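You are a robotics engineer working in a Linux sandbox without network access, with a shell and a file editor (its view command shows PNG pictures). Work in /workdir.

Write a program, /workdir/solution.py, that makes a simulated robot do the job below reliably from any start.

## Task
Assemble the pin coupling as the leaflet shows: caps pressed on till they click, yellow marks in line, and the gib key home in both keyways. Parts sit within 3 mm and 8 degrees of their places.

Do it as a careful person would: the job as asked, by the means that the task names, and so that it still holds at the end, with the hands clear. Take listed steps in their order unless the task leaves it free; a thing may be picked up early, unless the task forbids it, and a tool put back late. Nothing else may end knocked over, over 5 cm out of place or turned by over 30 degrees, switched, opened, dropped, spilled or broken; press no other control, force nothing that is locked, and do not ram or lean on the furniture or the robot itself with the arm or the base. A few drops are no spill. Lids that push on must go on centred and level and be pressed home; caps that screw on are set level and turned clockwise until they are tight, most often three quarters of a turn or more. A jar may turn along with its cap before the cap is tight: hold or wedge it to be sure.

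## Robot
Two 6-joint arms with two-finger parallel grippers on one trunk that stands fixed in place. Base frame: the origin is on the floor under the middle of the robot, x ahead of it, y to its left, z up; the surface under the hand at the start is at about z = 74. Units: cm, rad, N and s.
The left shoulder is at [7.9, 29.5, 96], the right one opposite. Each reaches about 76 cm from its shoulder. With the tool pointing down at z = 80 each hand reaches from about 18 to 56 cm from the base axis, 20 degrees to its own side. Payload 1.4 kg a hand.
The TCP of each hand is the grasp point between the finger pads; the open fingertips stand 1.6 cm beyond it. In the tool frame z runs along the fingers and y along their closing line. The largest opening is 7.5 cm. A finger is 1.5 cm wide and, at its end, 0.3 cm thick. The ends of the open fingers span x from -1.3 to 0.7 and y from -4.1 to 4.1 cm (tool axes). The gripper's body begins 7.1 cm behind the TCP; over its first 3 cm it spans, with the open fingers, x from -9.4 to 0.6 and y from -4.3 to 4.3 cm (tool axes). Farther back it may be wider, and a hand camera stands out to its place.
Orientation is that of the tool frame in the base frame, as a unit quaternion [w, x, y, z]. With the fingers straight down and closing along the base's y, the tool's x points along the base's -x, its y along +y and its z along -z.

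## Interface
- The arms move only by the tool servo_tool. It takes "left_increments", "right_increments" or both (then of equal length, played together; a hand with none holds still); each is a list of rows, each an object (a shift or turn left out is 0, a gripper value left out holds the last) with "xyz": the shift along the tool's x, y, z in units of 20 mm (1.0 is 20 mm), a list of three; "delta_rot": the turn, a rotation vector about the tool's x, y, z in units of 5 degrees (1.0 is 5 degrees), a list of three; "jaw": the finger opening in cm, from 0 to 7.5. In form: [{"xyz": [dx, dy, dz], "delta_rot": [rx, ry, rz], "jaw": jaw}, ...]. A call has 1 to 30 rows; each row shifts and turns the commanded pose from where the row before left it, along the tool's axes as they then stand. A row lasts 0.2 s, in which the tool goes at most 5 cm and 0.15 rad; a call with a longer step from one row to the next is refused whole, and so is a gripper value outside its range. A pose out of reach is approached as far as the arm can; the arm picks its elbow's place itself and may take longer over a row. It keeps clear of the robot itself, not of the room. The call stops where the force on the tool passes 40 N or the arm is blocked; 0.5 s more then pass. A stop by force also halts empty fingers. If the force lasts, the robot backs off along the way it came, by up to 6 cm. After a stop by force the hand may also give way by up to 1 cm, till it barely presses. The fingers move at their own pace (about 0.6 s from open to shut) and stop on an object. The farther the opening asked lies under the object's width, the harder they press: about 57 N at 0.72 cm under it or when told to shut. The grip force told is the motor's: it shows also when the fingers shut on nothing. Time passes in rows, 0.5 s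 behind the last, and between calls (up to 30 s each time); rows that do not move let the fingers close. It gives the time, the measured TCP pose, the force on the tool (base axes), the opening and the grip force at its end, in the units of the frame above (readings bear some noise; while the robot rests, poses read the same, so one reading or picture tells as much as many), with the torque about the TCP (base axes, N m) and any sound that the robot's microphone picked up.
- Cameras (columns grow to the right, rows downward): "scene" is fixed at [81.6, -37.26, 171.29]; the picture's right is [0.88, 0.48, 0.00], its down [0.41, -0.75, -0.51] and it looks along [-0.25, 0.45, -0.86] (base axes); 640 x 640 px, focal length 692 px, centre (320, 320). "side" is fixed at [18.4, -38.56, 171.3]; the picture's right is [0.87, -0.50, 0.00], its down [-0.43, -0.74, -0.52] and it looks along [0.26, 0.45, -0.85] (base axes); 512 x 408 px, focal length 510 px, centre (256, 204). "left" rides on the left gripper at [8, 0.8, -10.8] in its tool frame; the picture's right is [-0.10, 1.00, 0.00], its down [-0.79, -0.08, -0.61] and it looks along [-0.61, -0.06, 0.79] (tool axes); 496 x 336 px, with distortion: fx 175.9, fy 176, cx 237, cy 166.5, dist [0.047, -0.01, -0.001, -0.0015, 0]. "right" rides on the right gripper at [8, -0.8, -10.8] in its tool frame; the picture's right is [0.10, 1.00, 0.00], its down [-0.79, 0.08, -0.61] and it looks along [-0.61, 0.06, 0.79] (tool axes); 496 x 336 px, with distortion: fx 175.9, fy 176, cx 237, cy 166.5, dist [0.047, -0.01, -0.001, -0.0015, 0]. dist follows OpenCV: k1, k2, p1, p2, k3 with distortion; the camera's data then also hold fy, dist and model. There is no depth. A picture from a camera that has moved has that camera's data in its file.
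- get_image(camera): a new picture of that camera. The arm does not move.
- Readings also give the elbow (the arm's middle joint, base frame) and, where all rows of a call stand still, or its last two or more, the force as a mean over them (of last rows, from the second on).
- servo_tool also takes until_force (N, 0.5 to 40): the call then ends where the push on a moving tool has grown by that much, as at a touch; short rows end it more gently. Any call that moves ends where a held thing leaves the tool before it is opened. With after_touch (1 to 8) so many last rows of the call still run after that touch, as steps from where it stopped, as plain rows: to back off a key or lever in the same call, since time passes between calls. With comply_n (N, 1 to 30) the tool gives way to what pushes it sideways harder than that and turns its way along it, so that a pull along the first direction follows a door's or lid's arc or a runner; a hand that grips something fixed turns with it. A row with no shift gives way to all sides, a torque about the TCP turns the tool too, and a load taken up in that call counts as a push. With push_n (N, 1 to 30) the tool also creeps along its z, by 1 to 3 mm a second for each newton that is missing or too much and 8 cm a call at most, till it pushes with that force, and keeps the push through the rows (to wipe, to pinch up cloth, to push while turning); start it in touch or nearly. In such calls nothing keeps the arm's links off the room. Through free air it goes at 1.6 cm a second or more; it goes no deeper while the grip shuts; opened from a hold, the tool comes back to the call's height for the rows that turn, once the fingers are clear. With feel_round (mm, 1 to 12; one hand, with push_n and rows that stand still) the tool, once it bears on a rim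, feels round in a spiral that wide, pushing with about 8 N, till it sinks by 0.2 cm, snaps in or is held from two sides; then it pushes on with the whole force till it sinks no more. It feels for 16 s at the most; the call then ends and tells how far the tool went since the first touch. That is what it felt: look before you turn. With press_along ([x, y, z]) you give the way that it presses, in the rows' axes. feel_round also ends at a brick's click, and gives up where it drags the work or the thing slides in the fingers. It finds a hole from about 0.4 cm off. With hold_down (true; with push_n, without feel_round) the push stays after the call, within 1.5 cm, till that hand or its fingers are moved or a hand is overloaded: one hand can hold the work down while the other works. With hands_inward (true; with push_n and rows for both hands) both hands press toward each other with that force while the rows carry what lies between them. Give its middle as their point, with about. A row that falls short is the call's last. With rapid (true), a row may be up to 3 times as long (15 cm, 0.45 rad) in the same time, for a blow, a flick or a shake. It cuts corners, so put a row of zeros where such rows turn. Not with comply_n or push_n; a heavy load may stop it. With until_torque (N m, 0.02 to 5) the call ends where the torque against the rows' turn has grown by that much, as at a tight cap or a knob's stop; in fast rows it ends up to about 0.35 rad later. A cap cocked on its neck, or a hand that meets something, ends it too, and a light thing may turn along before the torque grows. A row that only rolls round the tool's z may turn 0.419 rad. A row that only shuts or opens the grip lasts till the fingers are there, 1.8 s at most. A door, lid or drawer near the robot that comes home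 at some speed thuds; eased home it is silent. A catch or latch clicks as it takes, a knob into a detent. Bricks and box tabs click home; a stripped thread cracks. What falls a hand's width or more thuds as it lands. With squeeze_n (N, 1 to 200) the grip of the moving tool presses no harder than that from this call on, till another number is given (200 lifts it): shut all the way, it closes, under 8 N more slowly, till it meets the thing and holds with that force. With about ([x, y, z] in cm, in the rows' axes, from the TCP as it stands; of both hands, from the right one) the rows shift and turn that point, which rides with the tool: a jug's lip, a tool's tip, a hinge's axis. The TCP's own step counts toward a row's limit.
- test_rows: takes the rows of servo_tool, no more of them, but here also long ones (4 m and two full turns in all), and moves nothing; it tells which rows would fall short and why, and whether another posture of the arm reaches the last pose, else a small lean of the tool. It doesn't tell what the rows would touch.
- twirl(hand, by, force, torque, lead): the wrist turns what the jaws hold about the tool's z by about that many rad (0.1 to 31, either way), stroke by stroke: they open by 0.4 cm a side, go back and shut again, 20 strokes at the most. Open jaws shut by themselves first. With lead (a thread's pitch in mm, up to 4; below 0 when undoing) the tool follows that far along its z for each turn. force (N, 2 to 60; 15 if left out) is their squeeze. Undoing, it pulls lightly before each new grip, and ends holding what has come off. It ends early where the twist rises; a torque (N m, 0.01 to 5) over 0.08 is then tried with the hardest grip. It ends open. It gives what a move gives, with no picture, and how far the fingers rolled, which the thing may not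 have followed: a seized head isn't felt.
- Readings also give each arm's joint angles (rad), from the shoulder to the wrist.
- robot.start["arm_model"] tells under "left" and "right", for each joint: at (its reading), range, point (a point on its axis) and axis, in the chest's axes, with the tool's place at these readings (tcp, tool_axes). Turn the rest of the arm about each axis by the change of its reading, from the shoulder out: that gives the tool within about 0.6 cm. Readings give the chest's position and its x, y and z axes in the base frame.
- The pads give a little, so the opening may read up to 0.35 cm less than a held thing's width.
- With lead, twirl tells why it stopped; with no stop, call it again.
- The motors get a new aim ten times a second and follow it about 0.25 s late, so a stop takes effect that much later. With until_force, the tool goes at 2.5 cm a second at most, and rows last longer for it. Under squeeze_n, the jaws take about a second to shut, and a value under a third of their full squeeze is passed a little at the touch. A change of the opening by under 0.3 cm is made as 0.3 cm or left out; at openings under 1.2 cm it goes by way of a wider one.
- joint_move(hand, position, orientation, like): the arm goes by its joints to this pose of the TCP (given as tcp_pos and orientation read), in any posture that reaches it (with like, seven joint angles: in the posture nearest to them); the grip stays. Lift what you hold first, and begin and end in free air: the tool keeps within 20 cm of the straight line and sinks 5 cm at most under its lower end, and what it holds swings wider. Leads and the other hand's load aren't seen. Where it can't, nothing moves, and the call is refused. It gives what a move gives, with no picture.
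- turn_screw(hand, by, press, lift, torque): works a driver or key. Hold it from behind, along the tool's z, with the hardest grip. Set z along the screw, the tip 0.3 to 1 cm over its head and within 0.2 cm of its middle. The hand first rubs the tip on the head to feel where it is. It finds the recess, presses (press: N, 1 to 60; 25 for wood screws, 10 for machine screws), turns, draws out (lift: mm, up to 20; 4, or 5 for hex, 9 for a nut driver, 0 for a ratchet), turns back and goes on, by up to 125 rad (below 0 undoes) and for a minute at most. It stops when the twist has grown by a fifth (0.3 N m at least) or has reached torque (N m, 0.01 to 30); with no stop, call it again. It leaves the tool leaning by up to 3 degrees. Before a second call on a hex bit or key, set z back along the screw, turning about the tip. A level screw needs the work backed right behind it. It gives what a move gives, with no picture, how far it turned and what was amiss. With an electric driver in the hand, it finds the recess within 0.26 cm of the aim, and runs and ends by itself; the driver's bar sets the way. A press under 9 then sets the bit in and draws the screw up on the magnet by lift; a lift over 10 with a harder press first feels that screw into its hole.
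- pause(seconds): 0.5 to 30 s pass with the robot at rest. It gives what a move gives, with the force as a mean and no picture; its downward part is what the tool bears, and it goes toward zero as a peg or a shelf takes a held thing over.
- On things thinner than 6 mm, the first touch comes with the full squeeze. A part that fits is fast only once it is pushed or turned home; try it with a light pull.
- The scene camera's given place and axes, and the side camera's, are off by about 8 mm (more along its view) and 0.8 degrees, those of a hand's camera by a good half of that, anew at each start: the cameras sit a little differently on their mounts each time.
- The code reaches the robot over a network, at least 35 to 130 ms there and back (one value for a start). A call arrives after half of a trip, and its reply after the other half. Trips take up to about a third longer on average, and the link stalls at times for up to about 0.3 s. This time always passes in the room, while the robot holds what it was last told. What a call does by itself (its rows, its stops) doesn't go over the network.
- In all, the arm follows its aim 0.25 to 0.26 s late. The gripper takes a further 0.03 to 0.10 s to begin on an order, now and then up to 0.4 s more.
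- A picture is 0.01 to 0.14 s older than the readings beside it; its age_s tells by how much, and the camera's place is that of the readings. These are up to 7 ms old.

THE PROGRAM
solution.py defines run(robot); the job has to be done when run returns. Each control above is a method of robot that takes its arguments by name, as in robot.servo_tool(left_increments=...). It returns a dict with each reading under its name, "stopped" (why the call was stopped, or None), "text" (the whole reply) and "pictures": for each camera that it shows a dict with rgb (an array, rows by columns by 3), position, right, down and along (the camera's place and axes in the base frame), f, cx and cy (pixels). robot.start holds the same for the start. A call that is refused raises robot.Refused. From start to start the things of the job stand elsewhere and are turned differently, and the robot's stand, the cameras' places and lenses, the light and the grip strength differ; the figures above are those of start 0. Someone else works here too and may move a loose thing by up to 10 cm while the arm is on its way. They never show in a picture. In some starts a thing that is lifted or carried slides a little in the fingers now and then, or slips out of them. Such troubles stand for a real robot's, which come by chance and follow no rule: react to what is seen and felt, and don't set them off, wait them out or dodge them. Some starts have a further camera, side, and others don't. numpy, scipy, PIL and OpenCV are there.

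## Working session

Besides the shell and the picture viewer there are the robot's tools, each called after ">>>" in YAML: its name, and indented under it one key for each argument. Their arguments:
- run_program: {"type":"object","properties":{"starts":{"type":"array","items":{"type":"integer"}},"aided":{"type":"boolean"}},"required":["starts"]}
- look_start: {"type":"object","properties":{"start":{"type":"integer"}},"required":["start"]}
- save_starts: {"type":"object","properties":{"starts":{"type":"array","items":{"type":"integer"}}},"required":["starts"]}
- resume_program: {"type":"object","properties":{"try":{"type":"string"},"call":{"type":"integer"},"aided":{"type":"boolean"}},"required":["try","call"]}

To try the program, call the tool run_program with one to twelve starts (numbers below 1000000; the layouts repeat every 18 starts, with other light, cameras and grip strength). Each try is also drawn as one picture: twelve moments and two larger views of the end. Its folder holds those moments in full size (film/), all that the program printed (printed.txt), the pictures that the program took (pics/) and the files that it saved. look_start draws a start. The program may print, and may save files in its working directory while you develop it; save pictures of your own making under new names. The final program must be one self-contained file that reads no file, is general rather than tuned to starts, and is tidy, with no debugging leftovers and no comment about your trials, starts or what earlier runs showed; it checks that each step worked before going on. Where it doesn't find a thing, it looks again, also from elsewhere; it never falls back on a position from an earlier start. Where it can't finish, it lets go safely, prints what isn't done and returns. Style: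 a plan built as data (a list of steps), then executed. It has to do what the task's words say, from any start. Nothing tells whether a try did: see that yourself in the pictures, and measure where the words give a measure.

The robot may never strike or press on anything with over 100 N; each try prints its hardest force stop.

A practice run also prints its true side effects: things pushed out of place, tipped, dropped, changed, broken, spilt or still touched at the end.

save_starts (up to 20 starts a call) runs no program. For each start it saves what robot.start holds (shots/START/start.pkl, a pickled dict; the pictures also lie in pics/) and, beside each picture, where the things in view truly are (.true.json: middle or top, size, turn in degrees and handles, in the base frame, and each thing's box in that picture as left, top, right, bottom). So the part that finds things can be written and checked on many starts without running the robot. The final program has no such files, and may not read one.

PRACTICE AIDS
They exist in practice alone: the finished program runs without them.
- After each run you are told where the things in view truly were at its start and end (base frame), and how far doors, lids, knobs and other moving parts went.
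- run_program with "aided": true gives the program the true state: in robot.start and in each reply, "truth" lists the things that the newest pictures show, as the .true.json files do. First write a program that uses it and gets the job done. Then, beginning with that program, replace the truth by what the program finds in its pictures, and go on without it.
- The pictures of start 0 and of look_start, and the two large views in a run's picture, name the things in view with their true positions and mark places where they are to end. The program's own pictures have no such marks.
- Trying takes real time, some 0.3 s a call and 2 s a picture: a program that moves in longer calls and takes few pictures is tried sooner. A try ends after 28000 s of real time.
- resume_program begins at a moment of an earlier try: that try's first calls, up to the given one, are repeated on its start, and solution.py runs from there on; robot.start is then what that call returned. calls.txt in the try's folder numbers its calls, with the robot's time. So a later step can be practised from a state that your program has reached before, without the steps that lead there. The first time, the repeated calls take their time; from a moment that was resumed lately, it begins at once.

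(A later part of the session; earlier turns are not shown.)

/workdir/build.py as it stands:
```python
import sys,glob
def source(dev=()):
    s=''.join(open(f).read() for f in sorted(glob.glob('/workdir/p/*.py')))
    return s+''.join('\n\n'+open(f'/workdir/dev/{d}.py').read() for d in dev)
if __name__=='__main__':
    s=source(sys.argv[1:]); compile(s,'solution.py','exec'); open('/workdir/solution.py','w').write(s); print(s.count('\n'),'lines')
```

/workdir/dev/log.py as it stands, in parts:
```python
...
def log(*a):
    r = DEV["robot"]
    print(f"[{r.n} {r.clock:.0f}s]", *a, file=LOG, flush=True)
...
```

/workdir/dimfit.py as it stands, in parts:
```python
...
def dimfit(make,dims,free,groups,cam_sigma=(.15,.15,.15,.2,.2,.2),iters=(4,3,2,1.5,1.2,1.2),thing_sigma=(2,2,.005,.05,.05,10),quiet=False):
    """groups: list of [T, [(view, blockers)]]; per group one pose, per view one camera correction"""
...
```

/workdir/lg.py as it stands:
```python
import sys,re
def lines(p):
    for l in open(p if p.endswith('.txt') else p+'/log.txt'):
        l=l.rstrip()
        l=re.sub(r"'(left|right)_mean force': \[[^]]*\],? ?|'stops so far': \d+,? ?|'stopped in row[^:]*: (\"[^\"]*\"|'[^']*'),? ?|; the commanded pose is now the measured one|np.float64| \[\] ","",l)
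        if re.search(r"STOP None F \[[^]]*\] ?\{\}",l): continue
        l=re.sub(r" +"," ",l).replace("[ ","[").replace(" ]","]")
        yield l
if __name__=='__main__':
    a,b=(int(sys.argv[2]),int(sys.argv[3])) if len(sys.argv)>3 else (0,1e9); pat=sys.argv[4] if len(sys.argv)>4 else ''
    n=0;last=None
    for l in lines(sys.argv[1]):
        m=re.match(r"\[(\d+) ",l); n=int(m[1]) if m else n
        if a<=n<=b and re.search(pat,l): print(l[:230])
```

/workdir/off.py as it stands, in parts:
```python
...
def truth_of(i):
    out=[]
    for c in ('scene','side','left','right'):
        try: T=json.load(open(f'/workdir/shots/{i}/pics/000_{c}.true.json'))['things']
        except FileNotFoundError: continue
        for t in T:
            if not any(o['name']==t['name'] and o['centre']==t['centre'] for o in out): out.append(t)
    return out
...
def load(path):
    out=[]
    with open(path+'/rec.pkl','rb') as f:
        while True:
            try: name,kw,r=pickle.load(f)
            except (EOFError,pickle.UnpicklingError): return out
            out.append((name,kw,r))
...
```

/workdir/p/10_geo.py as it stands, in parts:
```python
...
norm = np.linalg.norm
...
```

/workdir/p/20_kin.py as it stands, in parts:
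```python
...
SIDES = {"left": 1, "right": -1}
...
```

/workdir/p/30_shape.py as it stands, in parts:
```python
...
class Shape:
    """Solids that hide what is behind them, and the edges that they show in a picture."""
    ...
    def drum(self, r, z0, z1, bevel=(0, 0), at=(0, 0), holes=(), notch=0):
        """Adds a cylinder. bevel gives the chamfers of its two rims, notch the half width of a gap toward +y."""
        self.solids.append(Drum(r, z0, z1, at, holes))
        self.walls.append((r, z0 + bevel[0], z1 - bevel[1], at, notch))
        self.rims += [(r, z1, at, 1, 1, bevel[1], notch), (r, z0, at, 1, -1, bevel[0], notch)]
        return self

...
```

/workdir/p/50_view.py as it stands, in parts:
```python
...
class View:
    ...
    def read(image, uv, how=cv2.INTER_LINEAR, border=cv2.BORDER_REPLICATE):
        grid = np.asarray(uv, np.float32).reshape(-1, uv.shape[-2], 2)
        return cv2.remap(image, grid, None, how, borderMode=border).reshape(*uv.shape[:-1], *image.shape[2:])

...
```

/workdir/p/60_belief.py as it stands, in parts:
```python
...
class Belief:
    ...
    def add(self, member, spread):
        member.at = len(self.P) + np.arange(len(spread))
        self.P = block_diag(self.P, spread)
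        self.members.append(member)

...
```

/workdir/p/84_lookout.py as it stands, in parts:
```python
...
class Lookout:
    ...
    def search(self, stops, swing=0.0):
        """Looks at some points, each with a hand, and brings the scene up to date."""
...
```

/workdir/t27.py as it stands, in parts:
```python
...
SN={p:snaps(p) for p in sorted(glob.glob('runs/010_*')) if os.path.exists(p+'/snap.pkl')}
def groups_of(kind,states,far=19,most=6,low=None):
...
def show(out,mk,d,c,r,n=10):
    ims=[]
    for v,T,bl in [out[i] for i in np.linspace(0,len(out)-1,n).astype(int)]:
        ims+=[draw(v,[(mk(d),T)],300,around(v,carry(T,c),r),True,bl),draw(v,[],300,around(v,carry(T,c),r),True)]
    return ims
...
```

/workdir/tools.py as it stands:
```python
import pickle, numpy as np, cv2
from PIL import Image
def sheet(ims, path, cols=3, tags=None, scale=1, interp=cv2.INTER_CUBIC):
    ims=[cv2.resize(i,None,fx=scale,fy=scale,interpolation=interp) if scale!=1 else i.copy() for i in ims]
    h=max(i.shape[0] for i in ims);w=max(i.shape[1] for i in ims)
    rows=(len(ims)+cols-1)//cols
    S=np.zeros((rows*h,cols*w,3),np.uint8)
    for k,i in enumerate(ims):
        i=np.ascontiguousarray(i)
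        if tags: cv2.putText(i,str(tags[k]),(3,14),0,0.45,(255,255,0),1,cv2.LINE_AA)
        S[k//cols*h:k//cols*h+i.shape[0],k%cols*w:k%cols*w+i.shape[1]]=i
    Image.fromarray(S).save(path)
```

View /workdir/v/a.png

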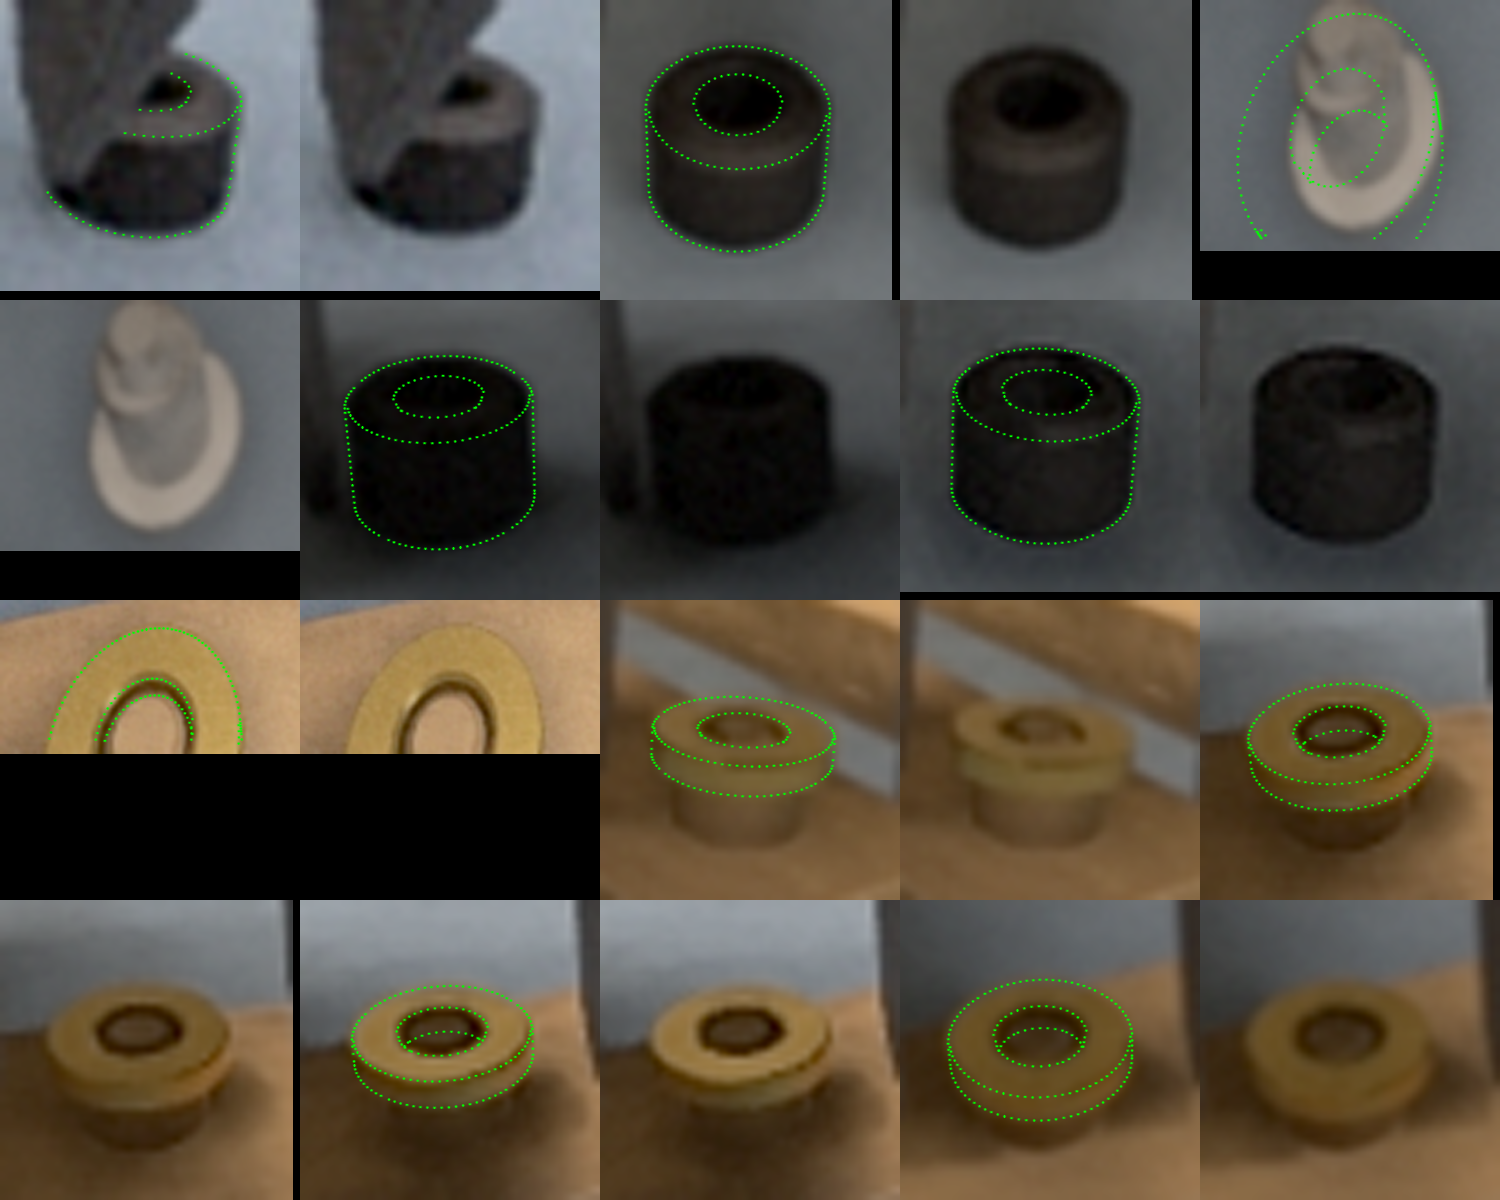

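```bash
cd /workdir; cat > t28.py <<'EOF'
exec(open('/workdir/t27.py').read().split("if __name__")[0])
seen=set()
for t in truth_of(0):
    if t['name'] not in seen: seen.add(t['name']); print({k:v for k,v in t.items() if k!='box'})
s=SN['runs/010_start41'][-1]
for t in s['truth']: print({k:v for k,v in t.items() if k!='box'})
def mkcap(d): return Shape().drum(d['r'],0,d['h'],(d['b0'],d['b1']))
G=groups_of('cap',['loose'],24,4,True)
d,out=dimfit(mkcap,dict(r=.8,h=1.,b0=.03,b1=.06),['r','h','b0','b1'],G,thing_sigma=(1,1,.02,.3,.3,10))
ims=show(out,mkcap,d,(0,0,.5),1.5,3)
def mkc(d): return Shape().drum(d['r0'], 0, d['z1'], (d['b'], 0)).drum(d['r1'], d['z1'], d['z2'], (d['b1'], d['b1'])).drum(d['r0'], d['z2'], 2.2, (0, d['b']))
G=groups_of('centring piece',['loose'],24,4,True)
d,out=dimfit(mkc,dict(r0=1.,r1=1.6,z1=.6,z2=1.6,b=.1,b1=.05),['r0','r1','z1','z2','b','b1'],G,thing_sigma=(1,1,.02,.3,.3,10))
ims+=show(out,mkc,d,(0,0,1.1),2.2,3)
def mkp(d):
    shape=Shape().drum(d['r0'],0,d['z1'],(d['b0'],0)).drum(d['rc'],d['z1'],d['z2'],(.03,.04))
    return shape.drum(d['r1'],d['z2'],d['z3'],(0,d['b1'])).drum(d['r2'],d['z3'],d['z4'],(0,d['b2']))
d0=dict(r0=.5,rc=.8,z1=1.35,z2=1.8,z3=3.8,z4=4.5,r1=.5,r2=.3,b0=.1,b1=.05,b2=.05)
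G=groups_of('pin',['loose'],22,4,True)
d,out=dimfit(mkp,d0,list(d0),G,thing_sigma=(1,1,.02,.3,.3,10))
ims+=show(out,mkp,d,(0,0,2.2),2.8,4)
sheet(ims,'v/a.png',5)
EOF
time python3 t28.py
```

```text
{'name': 'drive pin', 'centre': [50.2, 20.8, 76.2], 'size': [1.6, 1.6, 4.5], 'yaw': 7.0, 'tilt': 0, 'foot_top_z': [74.0, 78.5]}
{'name': 'brass pin washer', 'centre': [46.9, 43.9, 76.2], 'size': [2.2, 2.2, 0.4], 'yaw': -93.0, 'tilt': 0, 'foot_top_z': [76.0, 76.4]}
{'name': 'rubber buffer', 'centre': [64.2, 5.8, 74.8], 'size': [2.2, 2.2, 1.6], 'yaw': -58.0, 'tilt': 0, 'foot_top_z': [74.0, 75.6]}
{'name': 'centring piece', 'centre': [64.9, 24.8, 75.1], 'size': [3.2, 3.2, 2.2], 'yaw': 125.0, 'tilt': 0, 'foot_top_z': [74.0, 76.2]}
{'name': 'upper coupling half', 'centre': [64.4, -18.5, 75.7], 'size': [9.8, 9.8, 3.4], 'yaw': 171.0, 'tilt': 0, 'foot_top_z': [74.0, 77.4]}
{'name': 'keywayed shaft', 'centre': [49.2, 57.2, 77.1], 'size': [1.9, 2.0, 6.2], 'yaw': 2.0, 'tilt': 0, 'foot_top_z': [74.0, 80.2]}
{'name': 'gib key', 'centre': [56.8, 32.4, 76.5], 'size': [1.4, 0.6, 3.9], 'yaw': -99.0, 'tilt': 2, 'foot_top_z': [74.6, 78.5]}
{'name': 'drive pin', 'centre': [43.4, -3.6, 80.2], 'size': [1.6, 1.6, 4.5], 'yaw': -85.0, 'tilt': 0, 'foot_top_z': [77.9, 82.4]}
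{'name': 'brass pin washer', 'centre': [38.0, 28.2, 76.2], 'size': [2.2, 2.2, 0.4], 'yaw': -90.0, 'tilt': 0, 'foot_top_z': [76.0, 76.4]}
{'name': 'rubber buffer', 'centre': [21.7, -3.4, 74.8], 'size': [2.2, 2.2, 1.6], 'yaw': 32.0, 'tilt': 0, 'foot_top_z': [74.0, 75.6]}
{'name': 'brass pin washer', 'centre': [43.5, -3.6, 79.9], 'size': [2.2, 2.2, 0.4], 'yaw': -60.0, 'tilt': 0, 'foot_top_z': [79.7, 80.1]}
{'name': 'rubber buffer', 'centre': [21.7, -41.5, 74.8], 'size': [2.2, 2.2, 1.6], 'yaw': -23.0, 'tilt': 0, 'foot_top_z': [74.0, 75.6]}
{'name': 'drive pin', 'centre': [21.7, 20.9, 76.2], 'size': [1.6, 1.6, 4.5], 'yaw': 27.0, 'tilt': 0, 'foot_top_z': [74.0, 78.5]}
{'name': 'rubber buffer', 'centre': [43.6, -32.0, 74.8], 'size': [2.2, 2.2, 1.6], 'yaw': -60.0, 'tilt': 0, 'foot_top_z': [74.0, 75.6]}
{'name': 'drive pin', 'centre': [54.8, 30.4, 76.2], 'size': [1.6, 1.6, 4.5], 'yaw': -124.0, 'tilt': 0, 'foot_top_z': [74.0, 78.5]}
{'name': 'brass pin washer', 'centre': [38.0, 13.8, 76.2], 'size': [2.2, 2.2, 0.4], 'yaw': -90.0, 'tilt': 0, 'foot_top_z': [76.0, 76.4]}
{'name': 'rubber buffer', 'centre': [43.3, -8.4, 80.9], 'size': [2.2, 2.2, 1.6], 'yaw': 114.0, 'tilt': 0, 'foot_top_z': [80.1, 81.7]}
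{'name': 'centring piece', 'centre': [41.0, -6.0, 79.7], 'size': [3.2, 3.2, 2.2], 'yaw': 157.0, 'tilt': 0, 'foot_top_z': [78.6, 80.8]}
{'name': 'upper coupling half', 'centre': [40.9, -6.0, 81.9], 'size': [9.8, 9.8, 3.4], 'yaw': -90.0, 'tilt': 0, 'foot_top_z': [80.2, 83.6]}
{'name': 'keywayed shaft', 'centre': [49.5, -0.4, 77.1], 'size': [1.9, 2.0, 6.2], 'yaw': -7.0, 'tilt': 0, 'foot_top_z': [74.0, 80.2]}
{'name': 'gib key', 'centre': [40.9, -7.4, 83.0], 'size': [1.4, 0.6, 3.9], 'yaw': -88.0, 'tilt': 1, 'foot_top_z': [81.1, 85.0]}
{'name': 'red retaining cap', 'centre': [37.5, -32.9, 74.5], 'size': [1.6, 1.6, 1.1], 'yaw': 157.0, 'tilt': 0, 'foot_top_z': [74.0, 75.1]}
{'name': 'red retaining cap', 'centre': [43.4, -8.4, 82.3], 'size': [1.6, 1.6, 1.1], 'yaw': 130.0, 'tilt': 0, 'foot_top_z': [81.8, 82.9]}
r=0.771(0.002) h=1.073(0.016) b0=0.186(0.019) b1=-0.045(0.007) rms 0.215 views 62
r0=0.968(0.004) r1=1.579(0.006) z1=0.610(0.007) z2=1.567(0.005) b=0.078(0.008) b1=0.005(0.008) rms 0.281 views 41
r0=0.507(0.004) rc=0.819(0.004) z1=1.687(0.038) z2=1.734(0.038) z3=3.762(0.031) z4=4.566(0.030) r1=0.499(0.002) r2=0.312(0.003) b0=0.055(0.047) b1=-0.009(0.009) b2=0.199(0.012) rms 0.288 views 77
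real	0m26.748s
user	0m33.868s
sys	0m0.900s
```

View /workdir/v/a.png

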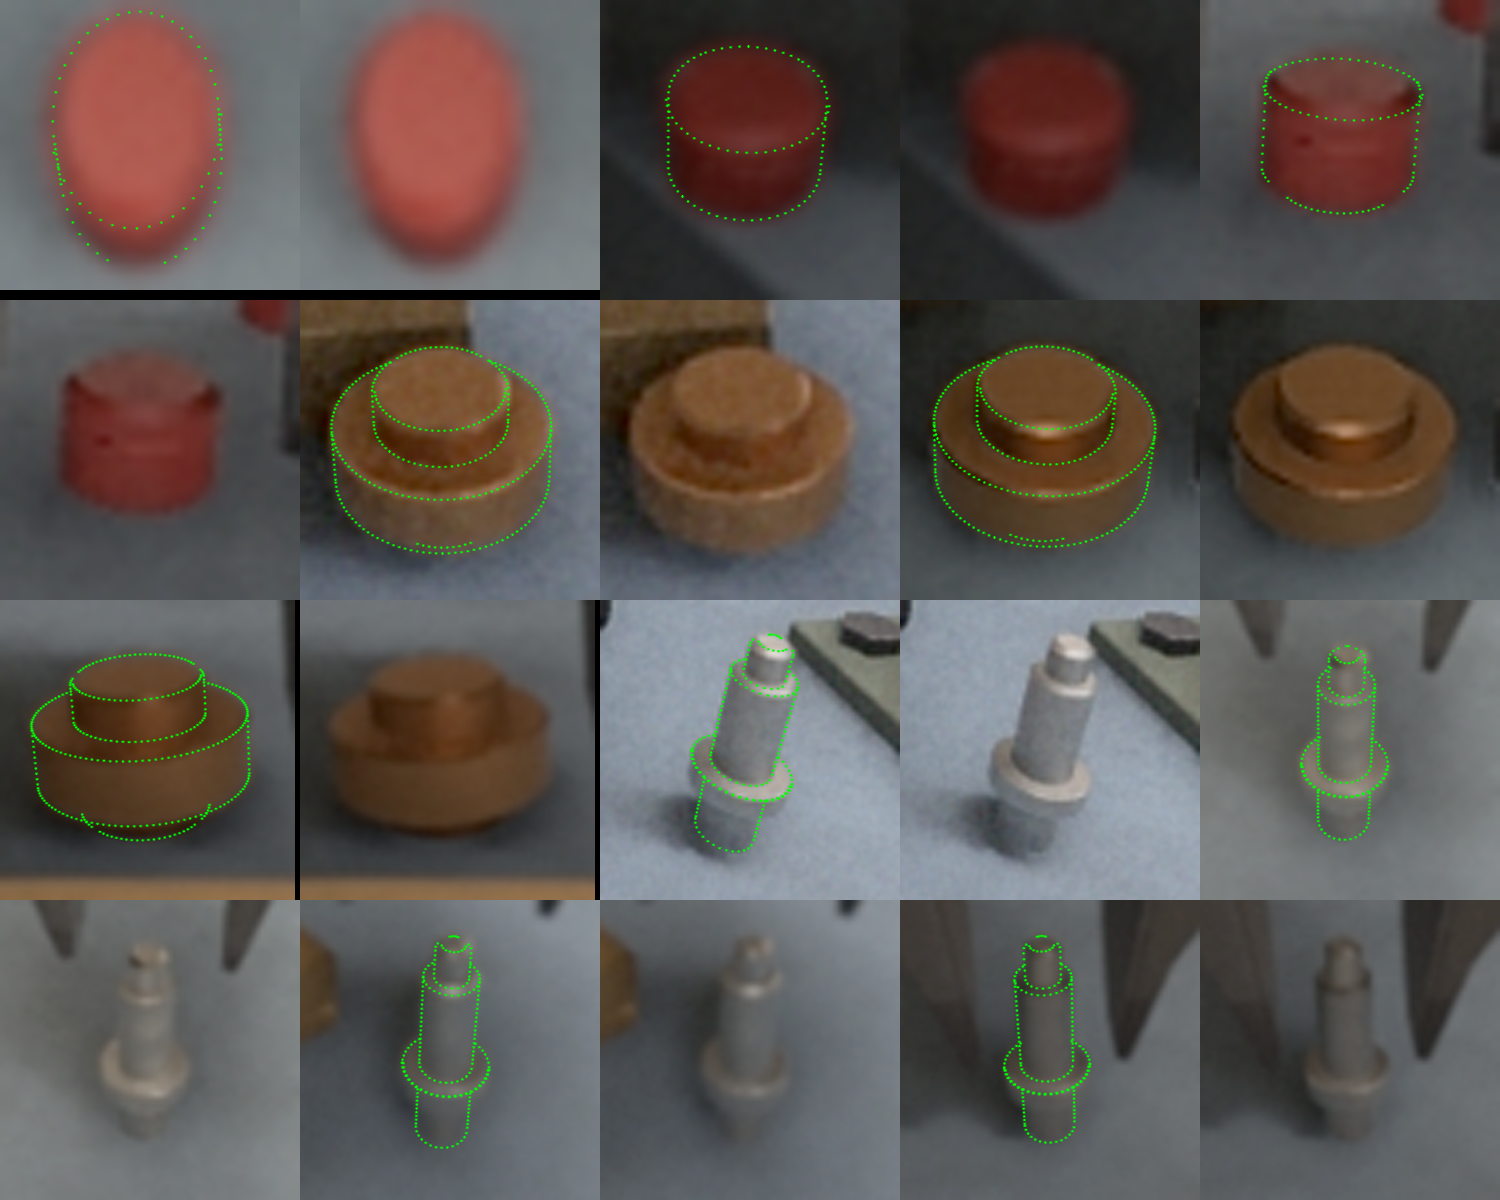

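```bash
cd /workdir; cat > t29.py <<'EOF'
"events in truth: things that moved while not near a hand, or fell"
exec(open('/workdir/off.py').read())
import glob,re
for p in sys.argv[1:]:
    rec=load(p); last={}; out=[]
    tr=[(int(re.match(r"\[(\d+)",l)[1]),l.strip()) for l in open(p+'/log.txt') if 'TROUBLE' in l and 'no way' not in l and 'could be' not in l]
    print(p,[(n,l.split('TROUBLE')[1][:34]) for n,l in tr][:7])
    for n,(name,kw,r) in enumerate(rec):
        if 'left the tool' in str(r.get('stopped')):
            h='left' if 'left_increments' in kw else 'right'; rows=kw[h+'_increments']
            print('   LOST',n,'t',r['clock'],h,r[h+'_tcp_pos'],'w',r[h+'_grip_width'],'rows',len(rows),[v for k,v in r.items() if k.startswith('stopped in')],r.get('heard'))
EOF
python3 t29.py runs/010_start* 2>&1 | cut -c1-330
```

```text
runs/010_start13 [(559, " the buffer isn't where it was"), (590, ' out of reach'), (590, ' no place for the buffer')]
runs/010_start16 [(28, " the centring piece isn't where it"), (32, " the centring piece isn't where it"), (389, " the washer doesn't go in"), (389, ' no place for the washer'), (471, ' out of reach'), (570, ' out of reach'), (807, ' out of reach')]
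runs/010_start17 [(376, ' the fingers missed the washer'), (382, " the washer isn't where it was"), (830, " the shaft isn't where it was"), (860, " the shaft isn't where it was"), (890, " the shaft isn't where it was")]
runs/010_start2 []
runs/010_start36 [(105, " the centring piece doesn't go in"), (121, " the centring piece isn't where it"), (385, ' out of reach'), (385, ' no place for the washer'), (550, ' out of reach'), (567, " the upper half isn't where it was")]
runs/010_start39 [(35, ' the fingers missed the centring p'), (47, ' no room to put the centring piece'), (111, " the washer isn't where it was"), (157, ' the buffer left the fingers'), (286, ' the shaft left the fingers')]
   LOST 157 t 193.3 right [53.05, -9.48, 87.29] w 0.0 rows 9 ['the held thing left the tool; the commanded pose is now the measured one'] None
   LOST 286 t 300.8 left [67.19, 18.58, 88.62] w 0.0 rows 30 ['the held thing left the tool; the commanded pose is now the measured one'] None
runs/010_start41 []
runs/010_start43 [(38, ' the centring piece left the finge')]
   LOST 38 t 58.6 left [64.45, 16.0, 86.42] w 0.0 rows 15 ['the held thing left the tool; the commanded pose is now the measured one'] None
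runs/010_start47 [(139, " the shaft isn't where it was"), (149, ' out of reach'), (153, " the shaft isn't where it was"), (181, " the shaft isn't where it was")]
runs/010_start50 [(40, ' the centring piece left the finge'), (68, " the centring piece isn't where it"), (141, " the pin isn't where it was"), (145, " the pin isn't where it was"), (254, " the pin isn't where it was"), (486, " the buffer isn't where it was"), (551, " the buffer isn't where it was")]
   LOST 40 t 56.2 left [65.5, 1.58, 85.59] w 0.0 rows 10 ['the held thing left the tool; the commanded pose is now the measured one'] None
runs/010_start51 [(28, " the centring piece isn't where it"), (153, ' the fingers missed the pin'), (221, " the pin isn't where it was"), (249, " the pin isn't where it was"), (617, ' out of reach'), (718, " the upper half doesn't go in"), (733, " the upper half isn't where it was")]
runs/010_start9 [(804, " the gib key isn't where it was")]
```

```bash
cd /workdir; for x in "43 24 42" "50 24 44" "39 24 48" "39 145 160" "39 272 290"; do set -- $x; echo "== $1"; python3 lg.py runs/010_start$1 $2 $3 | grep -v SEARCHED | cut -c1-200; done; cat v/rp2.txt
```

```text
== 43
[25 34s] STEP centring piece
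[25 34s] PICK centring piece [66.24 23.21 73.98] left tilt 33 head 0 open 4.6 cost 0.5
[27 50s] confirm [66.26 23.2 73.97] rate 0.79 sur 0.2 sig [0.47 0.16 0.33]
[29 51s] confirm [66.27 23.2 73.97] rate 0.77 sur 0.4 sig [0.46 0.14 0.29]
[37 56s] picked w 3.07 F 54.0 grip err mm/deg [0.15 -0.05 -0.17 0.1 0.28 -0.11]
[37 56s] PUT centring piece [49.78 -12.18 78.58] 0.6
[38 59s] STOP stopped in row 5 (left hand): the held thing left the tool F [-0.2 -0.1 0.9]{}
[38 59s] forget centring piece [64.48 14.68 83.82]
[38 59s] TROUBLE the centring piece left the fingers
== 50
[24 31s] STEP centring piece
[24 31s] PICK centring piece [67.98 3.85 73.97] left tilt 46 head -30 open 4.6 cost 1.1
[26 46s] confirm [67.96 3.86 73.97] rate 0.77 sur 3.3 sig [0.3 0.26 0.17]
[28 47s] confirm [67.95 3.86 73.97] rate 0.68 sur 2.1 sig [0.27 0.22 0.14]
[39 54s] picked w 3.06 F 54.1 grip err mm/deg [0.12 0.05 -0.53 0.03 0.34 -0.24]
[39 54s] PUT centring piece [51.79 -5.08 78.55] 0.6
[40 56s] STOP stopped in row 4 (left hand): the held thing left the tool F [1.9 -0.4 0.2]{}
[40 56s] forget centring piece [66.8 2.51 82.86]
[40 56s] TROUBLE the centring piece left the fingers
== 39
[24 30s] STEP centring piece
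[24 30s] PICK centring piece [53.09 6.14 74.66] left tilt 25 head 17 open 4.6 cost 0.3
[26 55s] confirm [53.14 6.09 74.67] rate 0.24 sur 0.2 sig [0.76 0.32 0.16]
[28 56s] confirm [53.17 6.07 74.65] rate 0.29 sur 0.4 sig [0.72 0.28 0.14]
[35 62s] forget centring piece [53.2 6.06 74.64]
[35 62s] TROUBLE the fingers missed the centring piece
[35 62s] PICK centring piece [67.52 0.8 73.96] left tilt 46 head -30 open 4.6 cost 1.2
[37 65s] confirm [67.64 0.67 73.95] rate 0.64 sur 16.9 sig [0.34 0.3 0.2]
[39 66s] confirm [67.69 0.6 73.95] rate 0.47 sur 9.3 sig [0.32 0.32 0.17]
[47 73s] SLIP centring piece
[47 73s] picked w 3.08 F 56.9 grip err mm/deg [6.87 -0.15 5.23 -0.36 2.76 -0.19]
[47 73s] PUT centring piece [51.93 -12.32 78.55] 0.6
[47 73s] TROUBLE no room to put the centring piece in
[47 73s] PUT centring piece [28. 0. 74.] 0.0
== 39
[146 183s] confirm [49.32 -23.99 73.98] rate 0.91 sur 2.9 sig [0.23 0.13 0.23]
[148 184s] confirm [49.32 -23.99 73.98] rate 0.89 sur 3.4 sig [0.22 0.12 0.22]
[156 190s] picked w 1.94 F 15.9 grip err mm/deg [1.18 -0.03 1.5 0.01 0.45 -0.16]
[156 190s] PUT buffer [54.31 -9.97 80.11] 2.3
[157 193s] STOP stopped in row 8 (right hand): the held thing left the tool F [1.3 0.5 0.6]{}
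[157 193s] forget buffer [54.16 -10.87 85.34]
[157 193s] TROUBLE the buffer left the fingers
[157 193s] PICK buffer [34.64 -26.22 74.01] right tilt 15 head 15 open 3.6 cost 0.2
[159 196s] confirm [34.63 -26.22 74.01] rate 0.88 sur 1.8 sig [0.31 0.16 0.33]
== 39
[273 288s] confirm [70.82 13.82 73.97] rate 0.85 sur 21.7 sig [0.6 0.2 0.32]
[273 288s] picked w 3.97 F 0.1 grip err mm/deg None
[273 288s] PICK shaft [70.82 13.82 73.97] left tilt 46 head -1 open 3.4 cost 1.1
[275 292s] confirm [70.83 13.81 73.97] rate 0.71 sur 1.6 sig [0.51 0.32 0.27]
[277 293s] confirm [70.84 13.8 73.97] rate 0.7 sur 0.5 sig [0.46 0.28 0.23]
[285 298s] picked w 1.82 F 56.7 grip err mm/deg [0.32 0.21 -1.01 -0.03 0.11 1.]
[285 298s] PUT shaft [28. -8. 74.] 0.0
[286 301s] STOP stopped in row 4 (left hand): the held thing left the tool F [3.9 -0.9 1.]{}
[286 301s] forget shaft [68.36 16.87 84.02]
[286 301s] TROUBLE the shaft left the fingers
[286 301s] PICK shaft [45.26 -18.4 75.66] right tilt 52 head 2 open 3.4 cost 2.4
[287 307s] TROUBLE no way for the right hand
[287 307s] PICK shaft [45.26 -18.4 75.66] right tilt 52 head 2 open 3.4 cost 2.4
[287 307s] TROUBLE no way for the right hand
[287 307s] PICK shaft [45.26 -18.4 75.66] right tilt 52 head 2 open 3.4 cost 2.4
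[287 307s] TROUBLE no way for the right hand
[287 307s] PICK shaft [45.26 -18.4 75.66] right tilt 52 head 2 open 3.4 cost 2.4
[287 307s] TROUBLE no way for the right hand
[287 307s] TROUBLE no shaft could be put in
[287 307s] FAILED shaft no shaft could be put in
[287 307s] STEP gib key
[288 321s] STOP None F [-2.4 2.6 -0.6]{'left hand out of reach, approached as far as the arm can': 'row 14 (row 14: the arm would meet the other arm; short by 1.7 cm and 0.035 rad)'}
runs/010_start50 ok
runs/010_start16 ok
```

```bash
cd /workdir; cat > t29.py <<'EOF'
"events in truth: new resting poses of things, with the nearest hand's distance since the last sighting"
exec(open('/workdir/off.py').read())
import glob,re
for p in sys.argv[1:]:
    rec=load(p); known=[]; print(p); tcp=[]
    for n,(name,kw,r) in enumerate(rec):
        if 'left_tcp_pos' in r: tcp=[np.array(r[h+'_tcp_pos']) for h in SIDES]
        for t in r.get('truth') or []:
            c=np.array(t['centre'])
            if any(k==t['name'] and norm(c-x)<.6 for k,x in known): continue
            if min(norm(c-x) for x in tcp)<5.5 and n>1: continue
            known.append((t['name'],c))
            if n>24 and t['foot_top_z'][0]<77.5 and ('cap' not in t['name'] or t['tilt']>5): print('   ',n,t['name'],t['centre'],'tilt',t['tilt'])
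EOF
python3 t29.py runs/010_start* 2>&1 | cut -c1-330
```

```text
runs/010_start13
    552 rubber buffer [26.8, -0.3, 26.0] tilt 1
    553 rubber buffer [26.8, -0.3, 0.8] tilt 0
    807 keywayed shaft [53.4, 8.3, 75.0] tilt 90
runs/010_start16
    25 centring piece [60.3, 18.8, 75.1] tilt 0
    26 centring piece [60.3, 20.6, 75.1] tilt 0
    390 brass pin washer [28.1, 14.9, 74.5] tilt 166
    544 rubber buffer [38.3, -5.7, 76.7] tilt 56
    545 rubber buffer [26.5, 4.7, 75.1] tilt 90
    581 rubber buffer [27.3, -0.7, 74.8] tilt 0
    1179 gib key [50.8, 24.3, 76.5] tilt 1
runs/010_start17
    275 drive pin [46.0, 6.3, 74.7] tilt 98
    276 drive pin [36.9, 5.2, 74.7] tilt 98
    277 drive pin [38.5, 0.3, 74.7] tilt 98
    374 brass pin washer [54.1, 28.0, 76.2] tilt 0
    374 brass pin washer [52.6, 23.5, 76.2] tilt 0
    830 pin block [38.0, 21.0, 75.0] tilt 0
    831 washer rail [51.7, 21.2, 75.2] tilt 0
    833 shaft block [62.9, 16.2, 75.0] tilt 0
runs/010_start2
runs/010_start36
    114 centring piece [46.3, 13.1, 17.2] tilt 126
    115 centring piece [34.3, 62.6, 2.0] tilt 127
    116 centring piece [5.3, 71.2, 1.7] tilt 105
    117 centring piece [4.3, 71.5, 1.7] tilt 105
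    118 centring piece [-26.6, 69.0, 1.6] tilt 90
    119 centring piece [-27.4, 68.8, 1.6] tilt 90
    120 centring piece [-29.1, 68.4, 1.6] tilt 90
    121 centring piece [-32.1, 67.8, 1.6] tilt 90
    122 centring piece [-52.5, 63.1, 1.6] tilt 90
    560 upper coupling half [25.1, -1.3, 68.3] tilt 86
    561 upper coupling half [1.7, -44.1, 4.9] tilt 91
    562 upper coupling half [0.3, -45.7, 4.9] tilt 90
    563 upper coupling half [-96.3, -151.4, 1.7] tilt 0
runs/010_start39
    36 gib key [56.7, 10.0, 76.5] tilt 3
    54 centring piece [20.8, -7.3, 6.2] tilt 119
    55 centring piece [19.9, -6.6, 6.0] tilt 137
    157 rubber buffer [66.2, -11.6, 74.8] tilt 0
    286 keywayed shaft [68.8, 15.9, 77.1] tilt 0
runs/010_start41
    439 pin block [28.0, 21.0, 75.0] tilt 0
    440 shaft block [45.5, 20.8, 75.0] tilt 0
    456 washer rail [38.0, 21.0, 75.2] tilt 0
    472 coupling leaflet [70.5, -12.1, 87.3] tilt 0
runs/010_start43
    38 centring piece [65.7, 25.5, 75.1] tilt 0
runs/010_start47
runs/010_start50
    40 centring piece [67.8, 4.1, 75.4] tilt 43
    927 keywayed shaft [39.5, -8.9, 77.1] tilt 0
    964 pin block [38.0, 21.0, 75.0] tilt 0
    965 washer rail [48.6, 25.7, 75.2] tilt 0
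    965 shaft block [58.1, 11.0, 75.0] tilt 0
    966 coupling leaflet [83.2, -1.6, 87.3] tilt 0
runs/010_start51
    626 upper coupling half [28.2, 0.8, 75.7] tilt 0
    728 upper coupling half [25.7, -1.9, 6.8] tilt 169
    729 upper coupling half [30.5, -4.2, 7.1] tilt 108
    730 upper coupling half [40.0, -8.7, 1.7] tilt 0
runs/010_start9
    804 shaft block [58.2, 35.7, 75.0] tilt 0
    804 washer rail [47.1, 23.3, 75.2] tilt 0
    804 pin block [38.0, 31.0, 75.0] tilt 0
    805 coupling leaflet [81.3, 3.7, 87.3] tilt 0
    864 gib key [38.0, 23.0, 76.4] tilt 20
```

```bash
cd /workdir; cat > t30.py <<'EOF'
import re,sys,glob,numpy as np
from lg import lines
rows={}
for p in sys.argv[1:]:
    cur=None
    for l in lines(p):
        m=re.search(r"PUT (.*) \[.*\] ([\d.]+)$",l)
        if m: cur=[] if float(m[2])>0 else None; (cur is not None) and rows.setdefault(m[1],[]).append((p[-2:].strip('t')+':'+l[1:l.index(' ')],cur))
        if cur is None: continue
        m=re.search(r"obs off \[([^]]*)\]",l)
        if m: cur.append(np.array(m[1].split(),float))
        if 'first touch' in l: cur.append('F')
        if 'snap' in l: cur.append('S')
        if 'TROUBLE' in l: cur.append('T'); cur=None; continue
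        m=re.search(r"put -> \[([^ ]*)",l)
        if m: cur.append('w'+m[1]); cur=None
for k,v in rows.items():
    print(k,len(v))
    for tag,c in v:
        c=[x for x in c if isinstance(x,str)]
        print('  ',tag,''.join(c),end=';')
    print()
EOF
python3 t30.py runs/010_start* | sed 's/   */ /g'
```

```text
centring piece 13
 13:39 w1.66; 16:44 w1.75; 17:38 w1.81; 2:36 w1.71; 36:38 FFFT; 39:47 T; 41:38 w1.81; 43:37 T; 43:76 w1.54; 47:39 w1.7; 50:39 T; 51:43 w1.73; 9:39 w1.73;
pin 30
 13:84 w1.4; 13:123 w1.39; 13:171 w1.41; 13:216 w1.31; 16:86 w1.41; 16:123 w1.37; 16:161 w1.34; 16:199 w1.37; 17:77 w1.34; 17:121 w1.46; 17:153 w1.47; 17:197 FFw1.01; 36:183 w1.29; 36:225 w1.32; 36:265 w1.21; 36:300 w1.24; 39:85 w1.36; 41:81 w1.38; 41:126 Fw1.29; 50:104 w1.37; 50:160 w1.4; 50:201 w1.41; 50:291 w1.4; 51:88 w1.33; 51:121 w1.32; 51:165 w1.28; 9:83 w1.42; 9:115 w1.38; 9:159 w1.34; 9:194 w1.39;
washer 22
 13:254 w1.79; 13:294 w1.74; 13:332 Fw1.72; 13:381 w1.73; 16:231 w1.83; 16:275 w1.8; 16:311 FFFT; 17:294 w1.77; 17:333 w1.64; 36:329 w1.8; 36:370 T; 39:123 w1.74; 41:168 w1.74; 41:211 w1.77; 50:333 w1.76; 50:377 w1.78; 50:409 w1.83; 50:450 w1.83; 9:234 FFw1.84; 9:303 w1.78; 9:344 w1.73; 9:377 FFFw0.41;
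buffer 30
 13:422 Fw1.68; 13:472 Fw1.33; 13:541 T; 13:574 T; 16:405 w1.76; 16:449 FT; 16:496 FFw0.18; 16:559 T; 16:595 Fw1.6; 16:643 w1.69; 17:442 w1.79; 17:484 Fw1.72; 17:527 Fw1.62; 17:573 w1.32; 36:398 Fw1.54; 36:445 Fw1.3; 39:156 T; 39:169 w1.79; 41:254 Fw1.75; 50:498 Fw1.64; 50:563 FFw1.69; 50:634 Fw1.63; 50:680 Fw1.65; 51:309 Fw1.64; 51:348 w1.61; 51:389 Fw1.08; 9:476 Fw1.68; 9:524 Fw1.64; 9:573 Fw1.62; 9:613 Fw1.61;
cap 25
 13:603 Fw0.21; 13:638 w1.6; 13:676 Sw1.75; 13:720 Sw1.78; 16:688 Sw1.81; 16:730 Sw1.79; 16:774 Sw1.83; 16:804 T; 16:833 Sw1.79; 17:605 Sw1.8; 17:641 w1.79; 17:684 Sw1.85; 17:725 w1.1; 39:199 Sw1.9; 41:293 Sw1.93; 41:339 Sw1.73; 50:718 Sw1.78; 50:750 w1.76; 50:785 Sw1.95; 50:826 Sw1.94; 51:436 FFSw1.36; 51:524 Sw1.72; 51:569 Sw1.83; 9:660 Sw1.8; 9:703 w1.67;
upper half 11
 13:756 w1.7; 16:873 w1.74; 17:767 FFw1.8; 36:495 FFT; 39:241 w0.99; 41:381 w1.6; 47:102 w1.72; 50:870 w0.94; 51:611 T; 51:639 FFFT; 9:734 Fw1.76;
shaft 3
 13:804 ; 16:920 w1.45; 9:782 w1.53;
gib key 14
 16:964 T; 16:965 w1.7; 16:995 T; 16:996 w1.7; 16:1033 T; 16:1034 w1.69; 16:1076 T; 16:1077 w1.7; 16:1110 T; 16:1111 w1.7; 16:1153 T; 16:1154 w1.69; 41:471 w1.39; 9:842 w1.56;
```

```bash
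cd /workdir; for x in "9 476 506" "9 703 722" "9 377 450" ; do set -- $x; echo "== $1"; python3 lg.py runs/010_start$1 $2 $3 | grep -v SEARCHED | cut -c1-210; done
```

```text
== 9
[476 425s] picked w 1.92 F 15.9 grip err mm/deg [0.48 0. 3.89 -0. 2.17 0.16]
[476 425s] PUT buffer [53.73 6.35 80.1] 2.3
[478 433s] watch from [0.8 -27.04 9.47] tilt 27 head 14
[480 433s] obs off [-4.59 -4.63 36.39] lean 3.1 sig [0.45 0.33 0.22] low:0.76/2 pin:0.49/0 buf:0.67/5 | low:0.71/2 pin:0.32/1 buf:0.70/7
[483 434s] obs off [-2.91 -1.29 30.27] lean 1.6 sig [0.31 0.25 0.17] low:0.76/3 pin:0.48/0 buf:0.61/3 | low:0.75/2 pin:0.28/0 buf:0.93/3
[486 435s] obs off [-1.1 -1.03 25.99] lean 1.2 sig [0.28 0.21 0.18] low:0.77/1 pin:0.41/0 buf:0.58/3 | low:0.75/1 pin:0.27/0 buf:0.89/2
[488 436s] SLIP buffer
[489 436s] obs off [-1.37 -1.13 25.64] lean 2.9 sig [0.43 0.35 0.23] low:0.77/1 pin:0.44/0 buf:0.64/2 | low:0.75/1 pin:0.27/0 buf:0.91/6
[492 437s] obs off [-1.72 -1.29 24.37] lean 0.2 sig [0.3 0.3 0.18] low:0.76/1 pin:0.44/0 buf:0.49/1 | low:0.75/1 buf:0.94/1
[494 439s] SLIP buffer
[495 439s] obs off [-0.71 -1.32 25.4] lean 1.0 sig [0.39 0.35 0.22] low:0.77/0 pin:0.46/0 buf:0.63/2 | low:0.75/0 pin:0.26/0 buf:0.94/7
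[497 440s] SLIP buffer
[498 440s] obs off [0.2 -0.41 27.97] lean 0.4 sig [0.4 0.36 0.22] low:0.76/2 pin:0.49/0 buf:0.59/1 | low:0.74/1 pin:0.28/0 buf:0.91/5
[499 443s] STOP stopped in row 9 (left hand): force F [-2.2 1.2 -0.3]{}
[500 443s] SLIP buffer
[501 443s] obs off [0.52 1.34 14.] lean 1.2 sig [0.38 0.32 0.22] low:0.75/0 pin:0.50/1 buf:0.63/3 | low:0.76/6 buf:0.94/3
[502 461s] STOP None F [-6. 4.3 8.2]{'the left tool went since the first touch': [-0.01, -0.05, -0.65]}
[504 461s] obs off [0.68 0.45 1.04] lean 2.5 sig [0.61 0.22 0.29] low:0.68/3 buf:0.57/3 | low:0.72/3
== 9
[703 648s] picked w 1.64 F 32.0 grip err mm/deg [0.2 -0.02 0.91 -0.04 -0.36 -0.04]
[703 648s] PUT cap [53.59 1.49 81.71] 0.7
[705 652s] watch from [0.45 20.89 11.82] tilt 46 head 45
[707 652s] obs off [-1.83 0.28 18.12] lean 0.5 sig [0.41 0.27 0.16] low:0.76/3 pin:0.27/0 cap:0.58/0 | low:0.62/2 cap:0.62/2
[710 654s] obs off [-1.02 0.12 15.33] lean 0.2 sig [0.34 0.22 0.15] low:0.76/1 pin:0.30/0 cap:0.58/0 | low:0.64/1 cap:0.70/1
[713 655s] obs off [-0.23 0.36 13.63] lean 0.1 sig [0.29 0.19 0.14] low:0.75/2 pin:0.34/0 cap:0.56/0 | low:0.65/2 pin:0.24/1 cap:0.69/1
[716 658s] obs off [5.05 3.7 1.69] lean 1.6 sig [0.33 0.28 0.17] low:0.72/2 cap:0.32/9 | low:0.62/2 cap:0.64/2
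[721 662s] obs off [-0.01 0. 2.12] lean 0.0 sig [0.28 0.28 0.16] low:0.75/8 cap:0.71/9 | low:0.62/1 cap:0.61/3
[721 662s] put -> [1.67 4.93]
[721 662s] STEP cap 3
[721 662s] PICK cap [42.64 -12.36 74.02] left tilt 25 head -45 open 3.0 cost 0.8
[721 662s] TROUBLE no way for the left hand
[721 662s] PICK cap [42.64 -12.36 74.02] left tilt 25 head -45 open 3.0 cost 0.8
[721 662s] TROUBLE no way for the left hand
[721 662s] PICK cap [42.64 -12.36 74.02] left tilt 25 head -45 open 3.0 cost 0.8
[721 662s] TROUBLE no way for the left hand
[721 662s] PICK cap [42.64 -12.36 74.02] left tilt 25 head -45 open 3.0 cost 0.8
[721 662s] TROUBLE no way for the left hand
[721 662s] PICK cap [42.64 -12.36 74.02] left tilt 25 head -45 open 3.0 cost 0.8
[721 662s] TROUBLE no way for the left hand
[721 662s] PICK cap [42.64 -12.36 74.02] left tilt 25 head -45 open 3.0 cost 0.8
[721 662s] TROUBLE no way for the left hand
[721 662s] TROUBLE no cap could be put in
[721 662s] FAILED cap 3 no cap could be put in
[721 662s] STEP cap 4
[721 662s] STEP upper half
[721 662s] PICK upper half [50.89 -15.85 73.99] right tilt 25 head 87 open 5.2 cost 0.4
== 9
[377 312s] picked w 2.07 F 59.7 grip err mm/deg [0.19 -0.04 1.25 -0.03 0.9 -0.02]
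[377 312s] PUT washer [48.89 1.65 79.72] 2.7
[378 315s] STOP None F [-4.1 4.6 -0.3]{'left hand out of reach, approached as far as the arm can': 'row 11 (row 11: the arm would meet the other arm; short by 0.8 cm and 0.0 rad)', 'the left forearm leant on so
[379 318s] watch from [-13.42 -23.55 9.14] tilt 16 head 15
[381 318s] obs off [0.7 6.8 38.4] lean 0.4 sig [0.53 0.27 0.37] low:0.80/2 pin:0.45/0 was:0.62/0 | low:0.76/3 was:0.29/0
[384 320s] obs off [0.06 5.74 35.72] lean 0.4 sig [0.42 0.21 0.29] low:0.81/2 pin:0.39/0 was:0.58/1 | low:0.75/1 was:0.42/0
[387 321s] obs off [0.82 4.4 32.] lean 0.3 sig [0.37 0.19 0.28] low:0.82/1 pin:0.37/0 was:0.59/0 | low:0.76/2 was:0.54/1
[390 322s] obs off [0.39 4.74 27.64] lean 0.5 sig [0.35 0.16 0.26] low:0.82/2 pin:0.33/0 was:0.48/0 | low:0.77/2 was:0.42/0
[393 323s] obs off [0.29 4.69 27.83] lean 0.5 sig [0.34 0.15 0.25] low:0.82/1 pin:0.35/0 was:0.47/0 | low:0.76/1 pin:0.26/1 was:0.54/0
[396 324s] obs off [2.07 3.57 29.91] lean 0.4 sig [0.3 0.18 0.23] low:0.81/2 pin:0.33/0 was:0.60/0 | low:0.77/2 was:0.44/1
[399 326s] obs off [0.58 3.11 28.82] lean 0.1 sig [0.29 0.14 0.23] low:0.82/2 pin:0.41/0 was:0.55/0 | low:0.77/1 was:0.52/0
[400 328s] STOP stopped in row 6 (left hand): force F [-3.9 2.1 0.2]{}
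[402 328s] obs off [0.55 2.37 21.83] lean 0.2 sig [0.35 0.13 0.29] low:0.82/1 pin:0.42/1 was:0.41/0 | low:0.77/1 was:0.43/1
[403 346s] STOP None F [-3.4 0.1 10.7]{'the left tool went since the first touch': [0.02, 0.01, -0.03]}
[405 346s] obs off [0.99 1.78 20.73] lean 3.3 sig [0.35 0.14 0.29] low:0.80/3 pin:0.33/0 was:0.47/1 | low:0.76/1 was:0.53/0
[409 348s] obs off [-4.27 7.04 28.08] lean 2.4 sig [0.42 0.16 0.26] low:0.81/1 pin:0.45/2 was:0.52/1 | low:0.76/1 was:0.46/0
[412 350s] obs off [-3.8 6.32 27.84] lean 2.2 sig [0.4 0.15 0.25] low:0.82/1 pin:0.44/2 was:0.52/0 | low:0.76/1 pin:0.26/0 was:0.48/1
[415 351s] obs off [-3.79 6.21 27.82] lean 2.1 sig [0.39 0.15 0.24] low:0.82/1 pin:0.45/1 was:0.51/0 | low:0.76/1 pin:0.29/0 was:0.45/1
[418 352s] obs off [-3.53 5.99 27.76] lean 1.9 sig [0.38 0.14 0.24] low:0.82/4 pin:0.45/0 was:0.50/0 | low:0.76/1 pin:0.27/0 was:0.43/0
[421 353s] obs off [-3.02 5.39 27.99] lean 1.5 sig [0.36 0.13 0.23] low:0.82/1 pin:0.45/0 was:0.44/0 | low:0.76/1 pin:0.28/1 was:0.47/1
[424 355s] obs off [-2.98 5.33 27.97] lean 1.5 sig [0.36 0.13 0.23] low:0.82/1 pin:0.47/1 was:0.45/0 | low:0.76/1 pin:0.27/0 was:0.47/0
[425 357s] STOP stopped in row 4 (left hand): force F [-0.3 0.5 0.7]{}
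[427 357s] obs off [-4.29 6.46 28.33] lean 1.6 sig [0.45 0.16 0.29] low:0.82/1 pin:0.45/1 was:0.52/0 | low:0.76/1 pin:0.24/0 was:0.42/0
[428 374s] STOP None F [-4.3 0.9 8.8]{'the left tool went since the first touch': [0.02, 0.06, -0.02]}
[430 374s] obs off [-3.52 6.37 27.44] lean 1.2 sig [0.49 0.15 0.32] low:0.80/2 pin:0.38/0 was:0.49/0 | low:0.76/1 pin:0.25/1 was:0.55/0
[434 377s] obs off [-6.33 12.14 28.11] lean 3.1 sig [0.59 0.17 0.29] low:0.81/1 pin:0.30/1 was:0.57/1 | low:0.76/1 was:0.54/1
[437 378s] obs off [-6.22 12.3 27.05] lean 3.3 sig [0.57 0.16 0.26] low:0.82/1 pin:0.28/1 was:0.57/0 | low:0.76/1 was:0.52/1
[440 379s] obs off [-6.18 12.14 27.06] lean 3.3 sig [0.56 0.16 0.24] low:0.81/1 pin:0.30/1 was:0.56/0 | low:0.76/1 was:0.55/1
[443 381s] obs off [-6.16 12.01 26.99] lean 3.1 sig [0.55 0.16 0.23] low:0.81/1 pin:0.26/1 was:0.56/0 | low:0.76/1 was:0.52/0
[446 382s] obs off [-6.06 11.65 27.04] lean 3.3 sig [0.53 0.16 0.23] low:0.80/1 was:0.56/0 | low:0.76/1 was:0.54/0
[449 384s] obs off [-6.23 11.58 26.96] lean 3.1 sig [0.53 0.17 0.22] low:0.82/1 was:0.55/0 | low:0.77/1 was:0.43/0
[450 386s] STOP stopped in row 3 (left hand): force F [1.6 -0.5 0.4]{}
```

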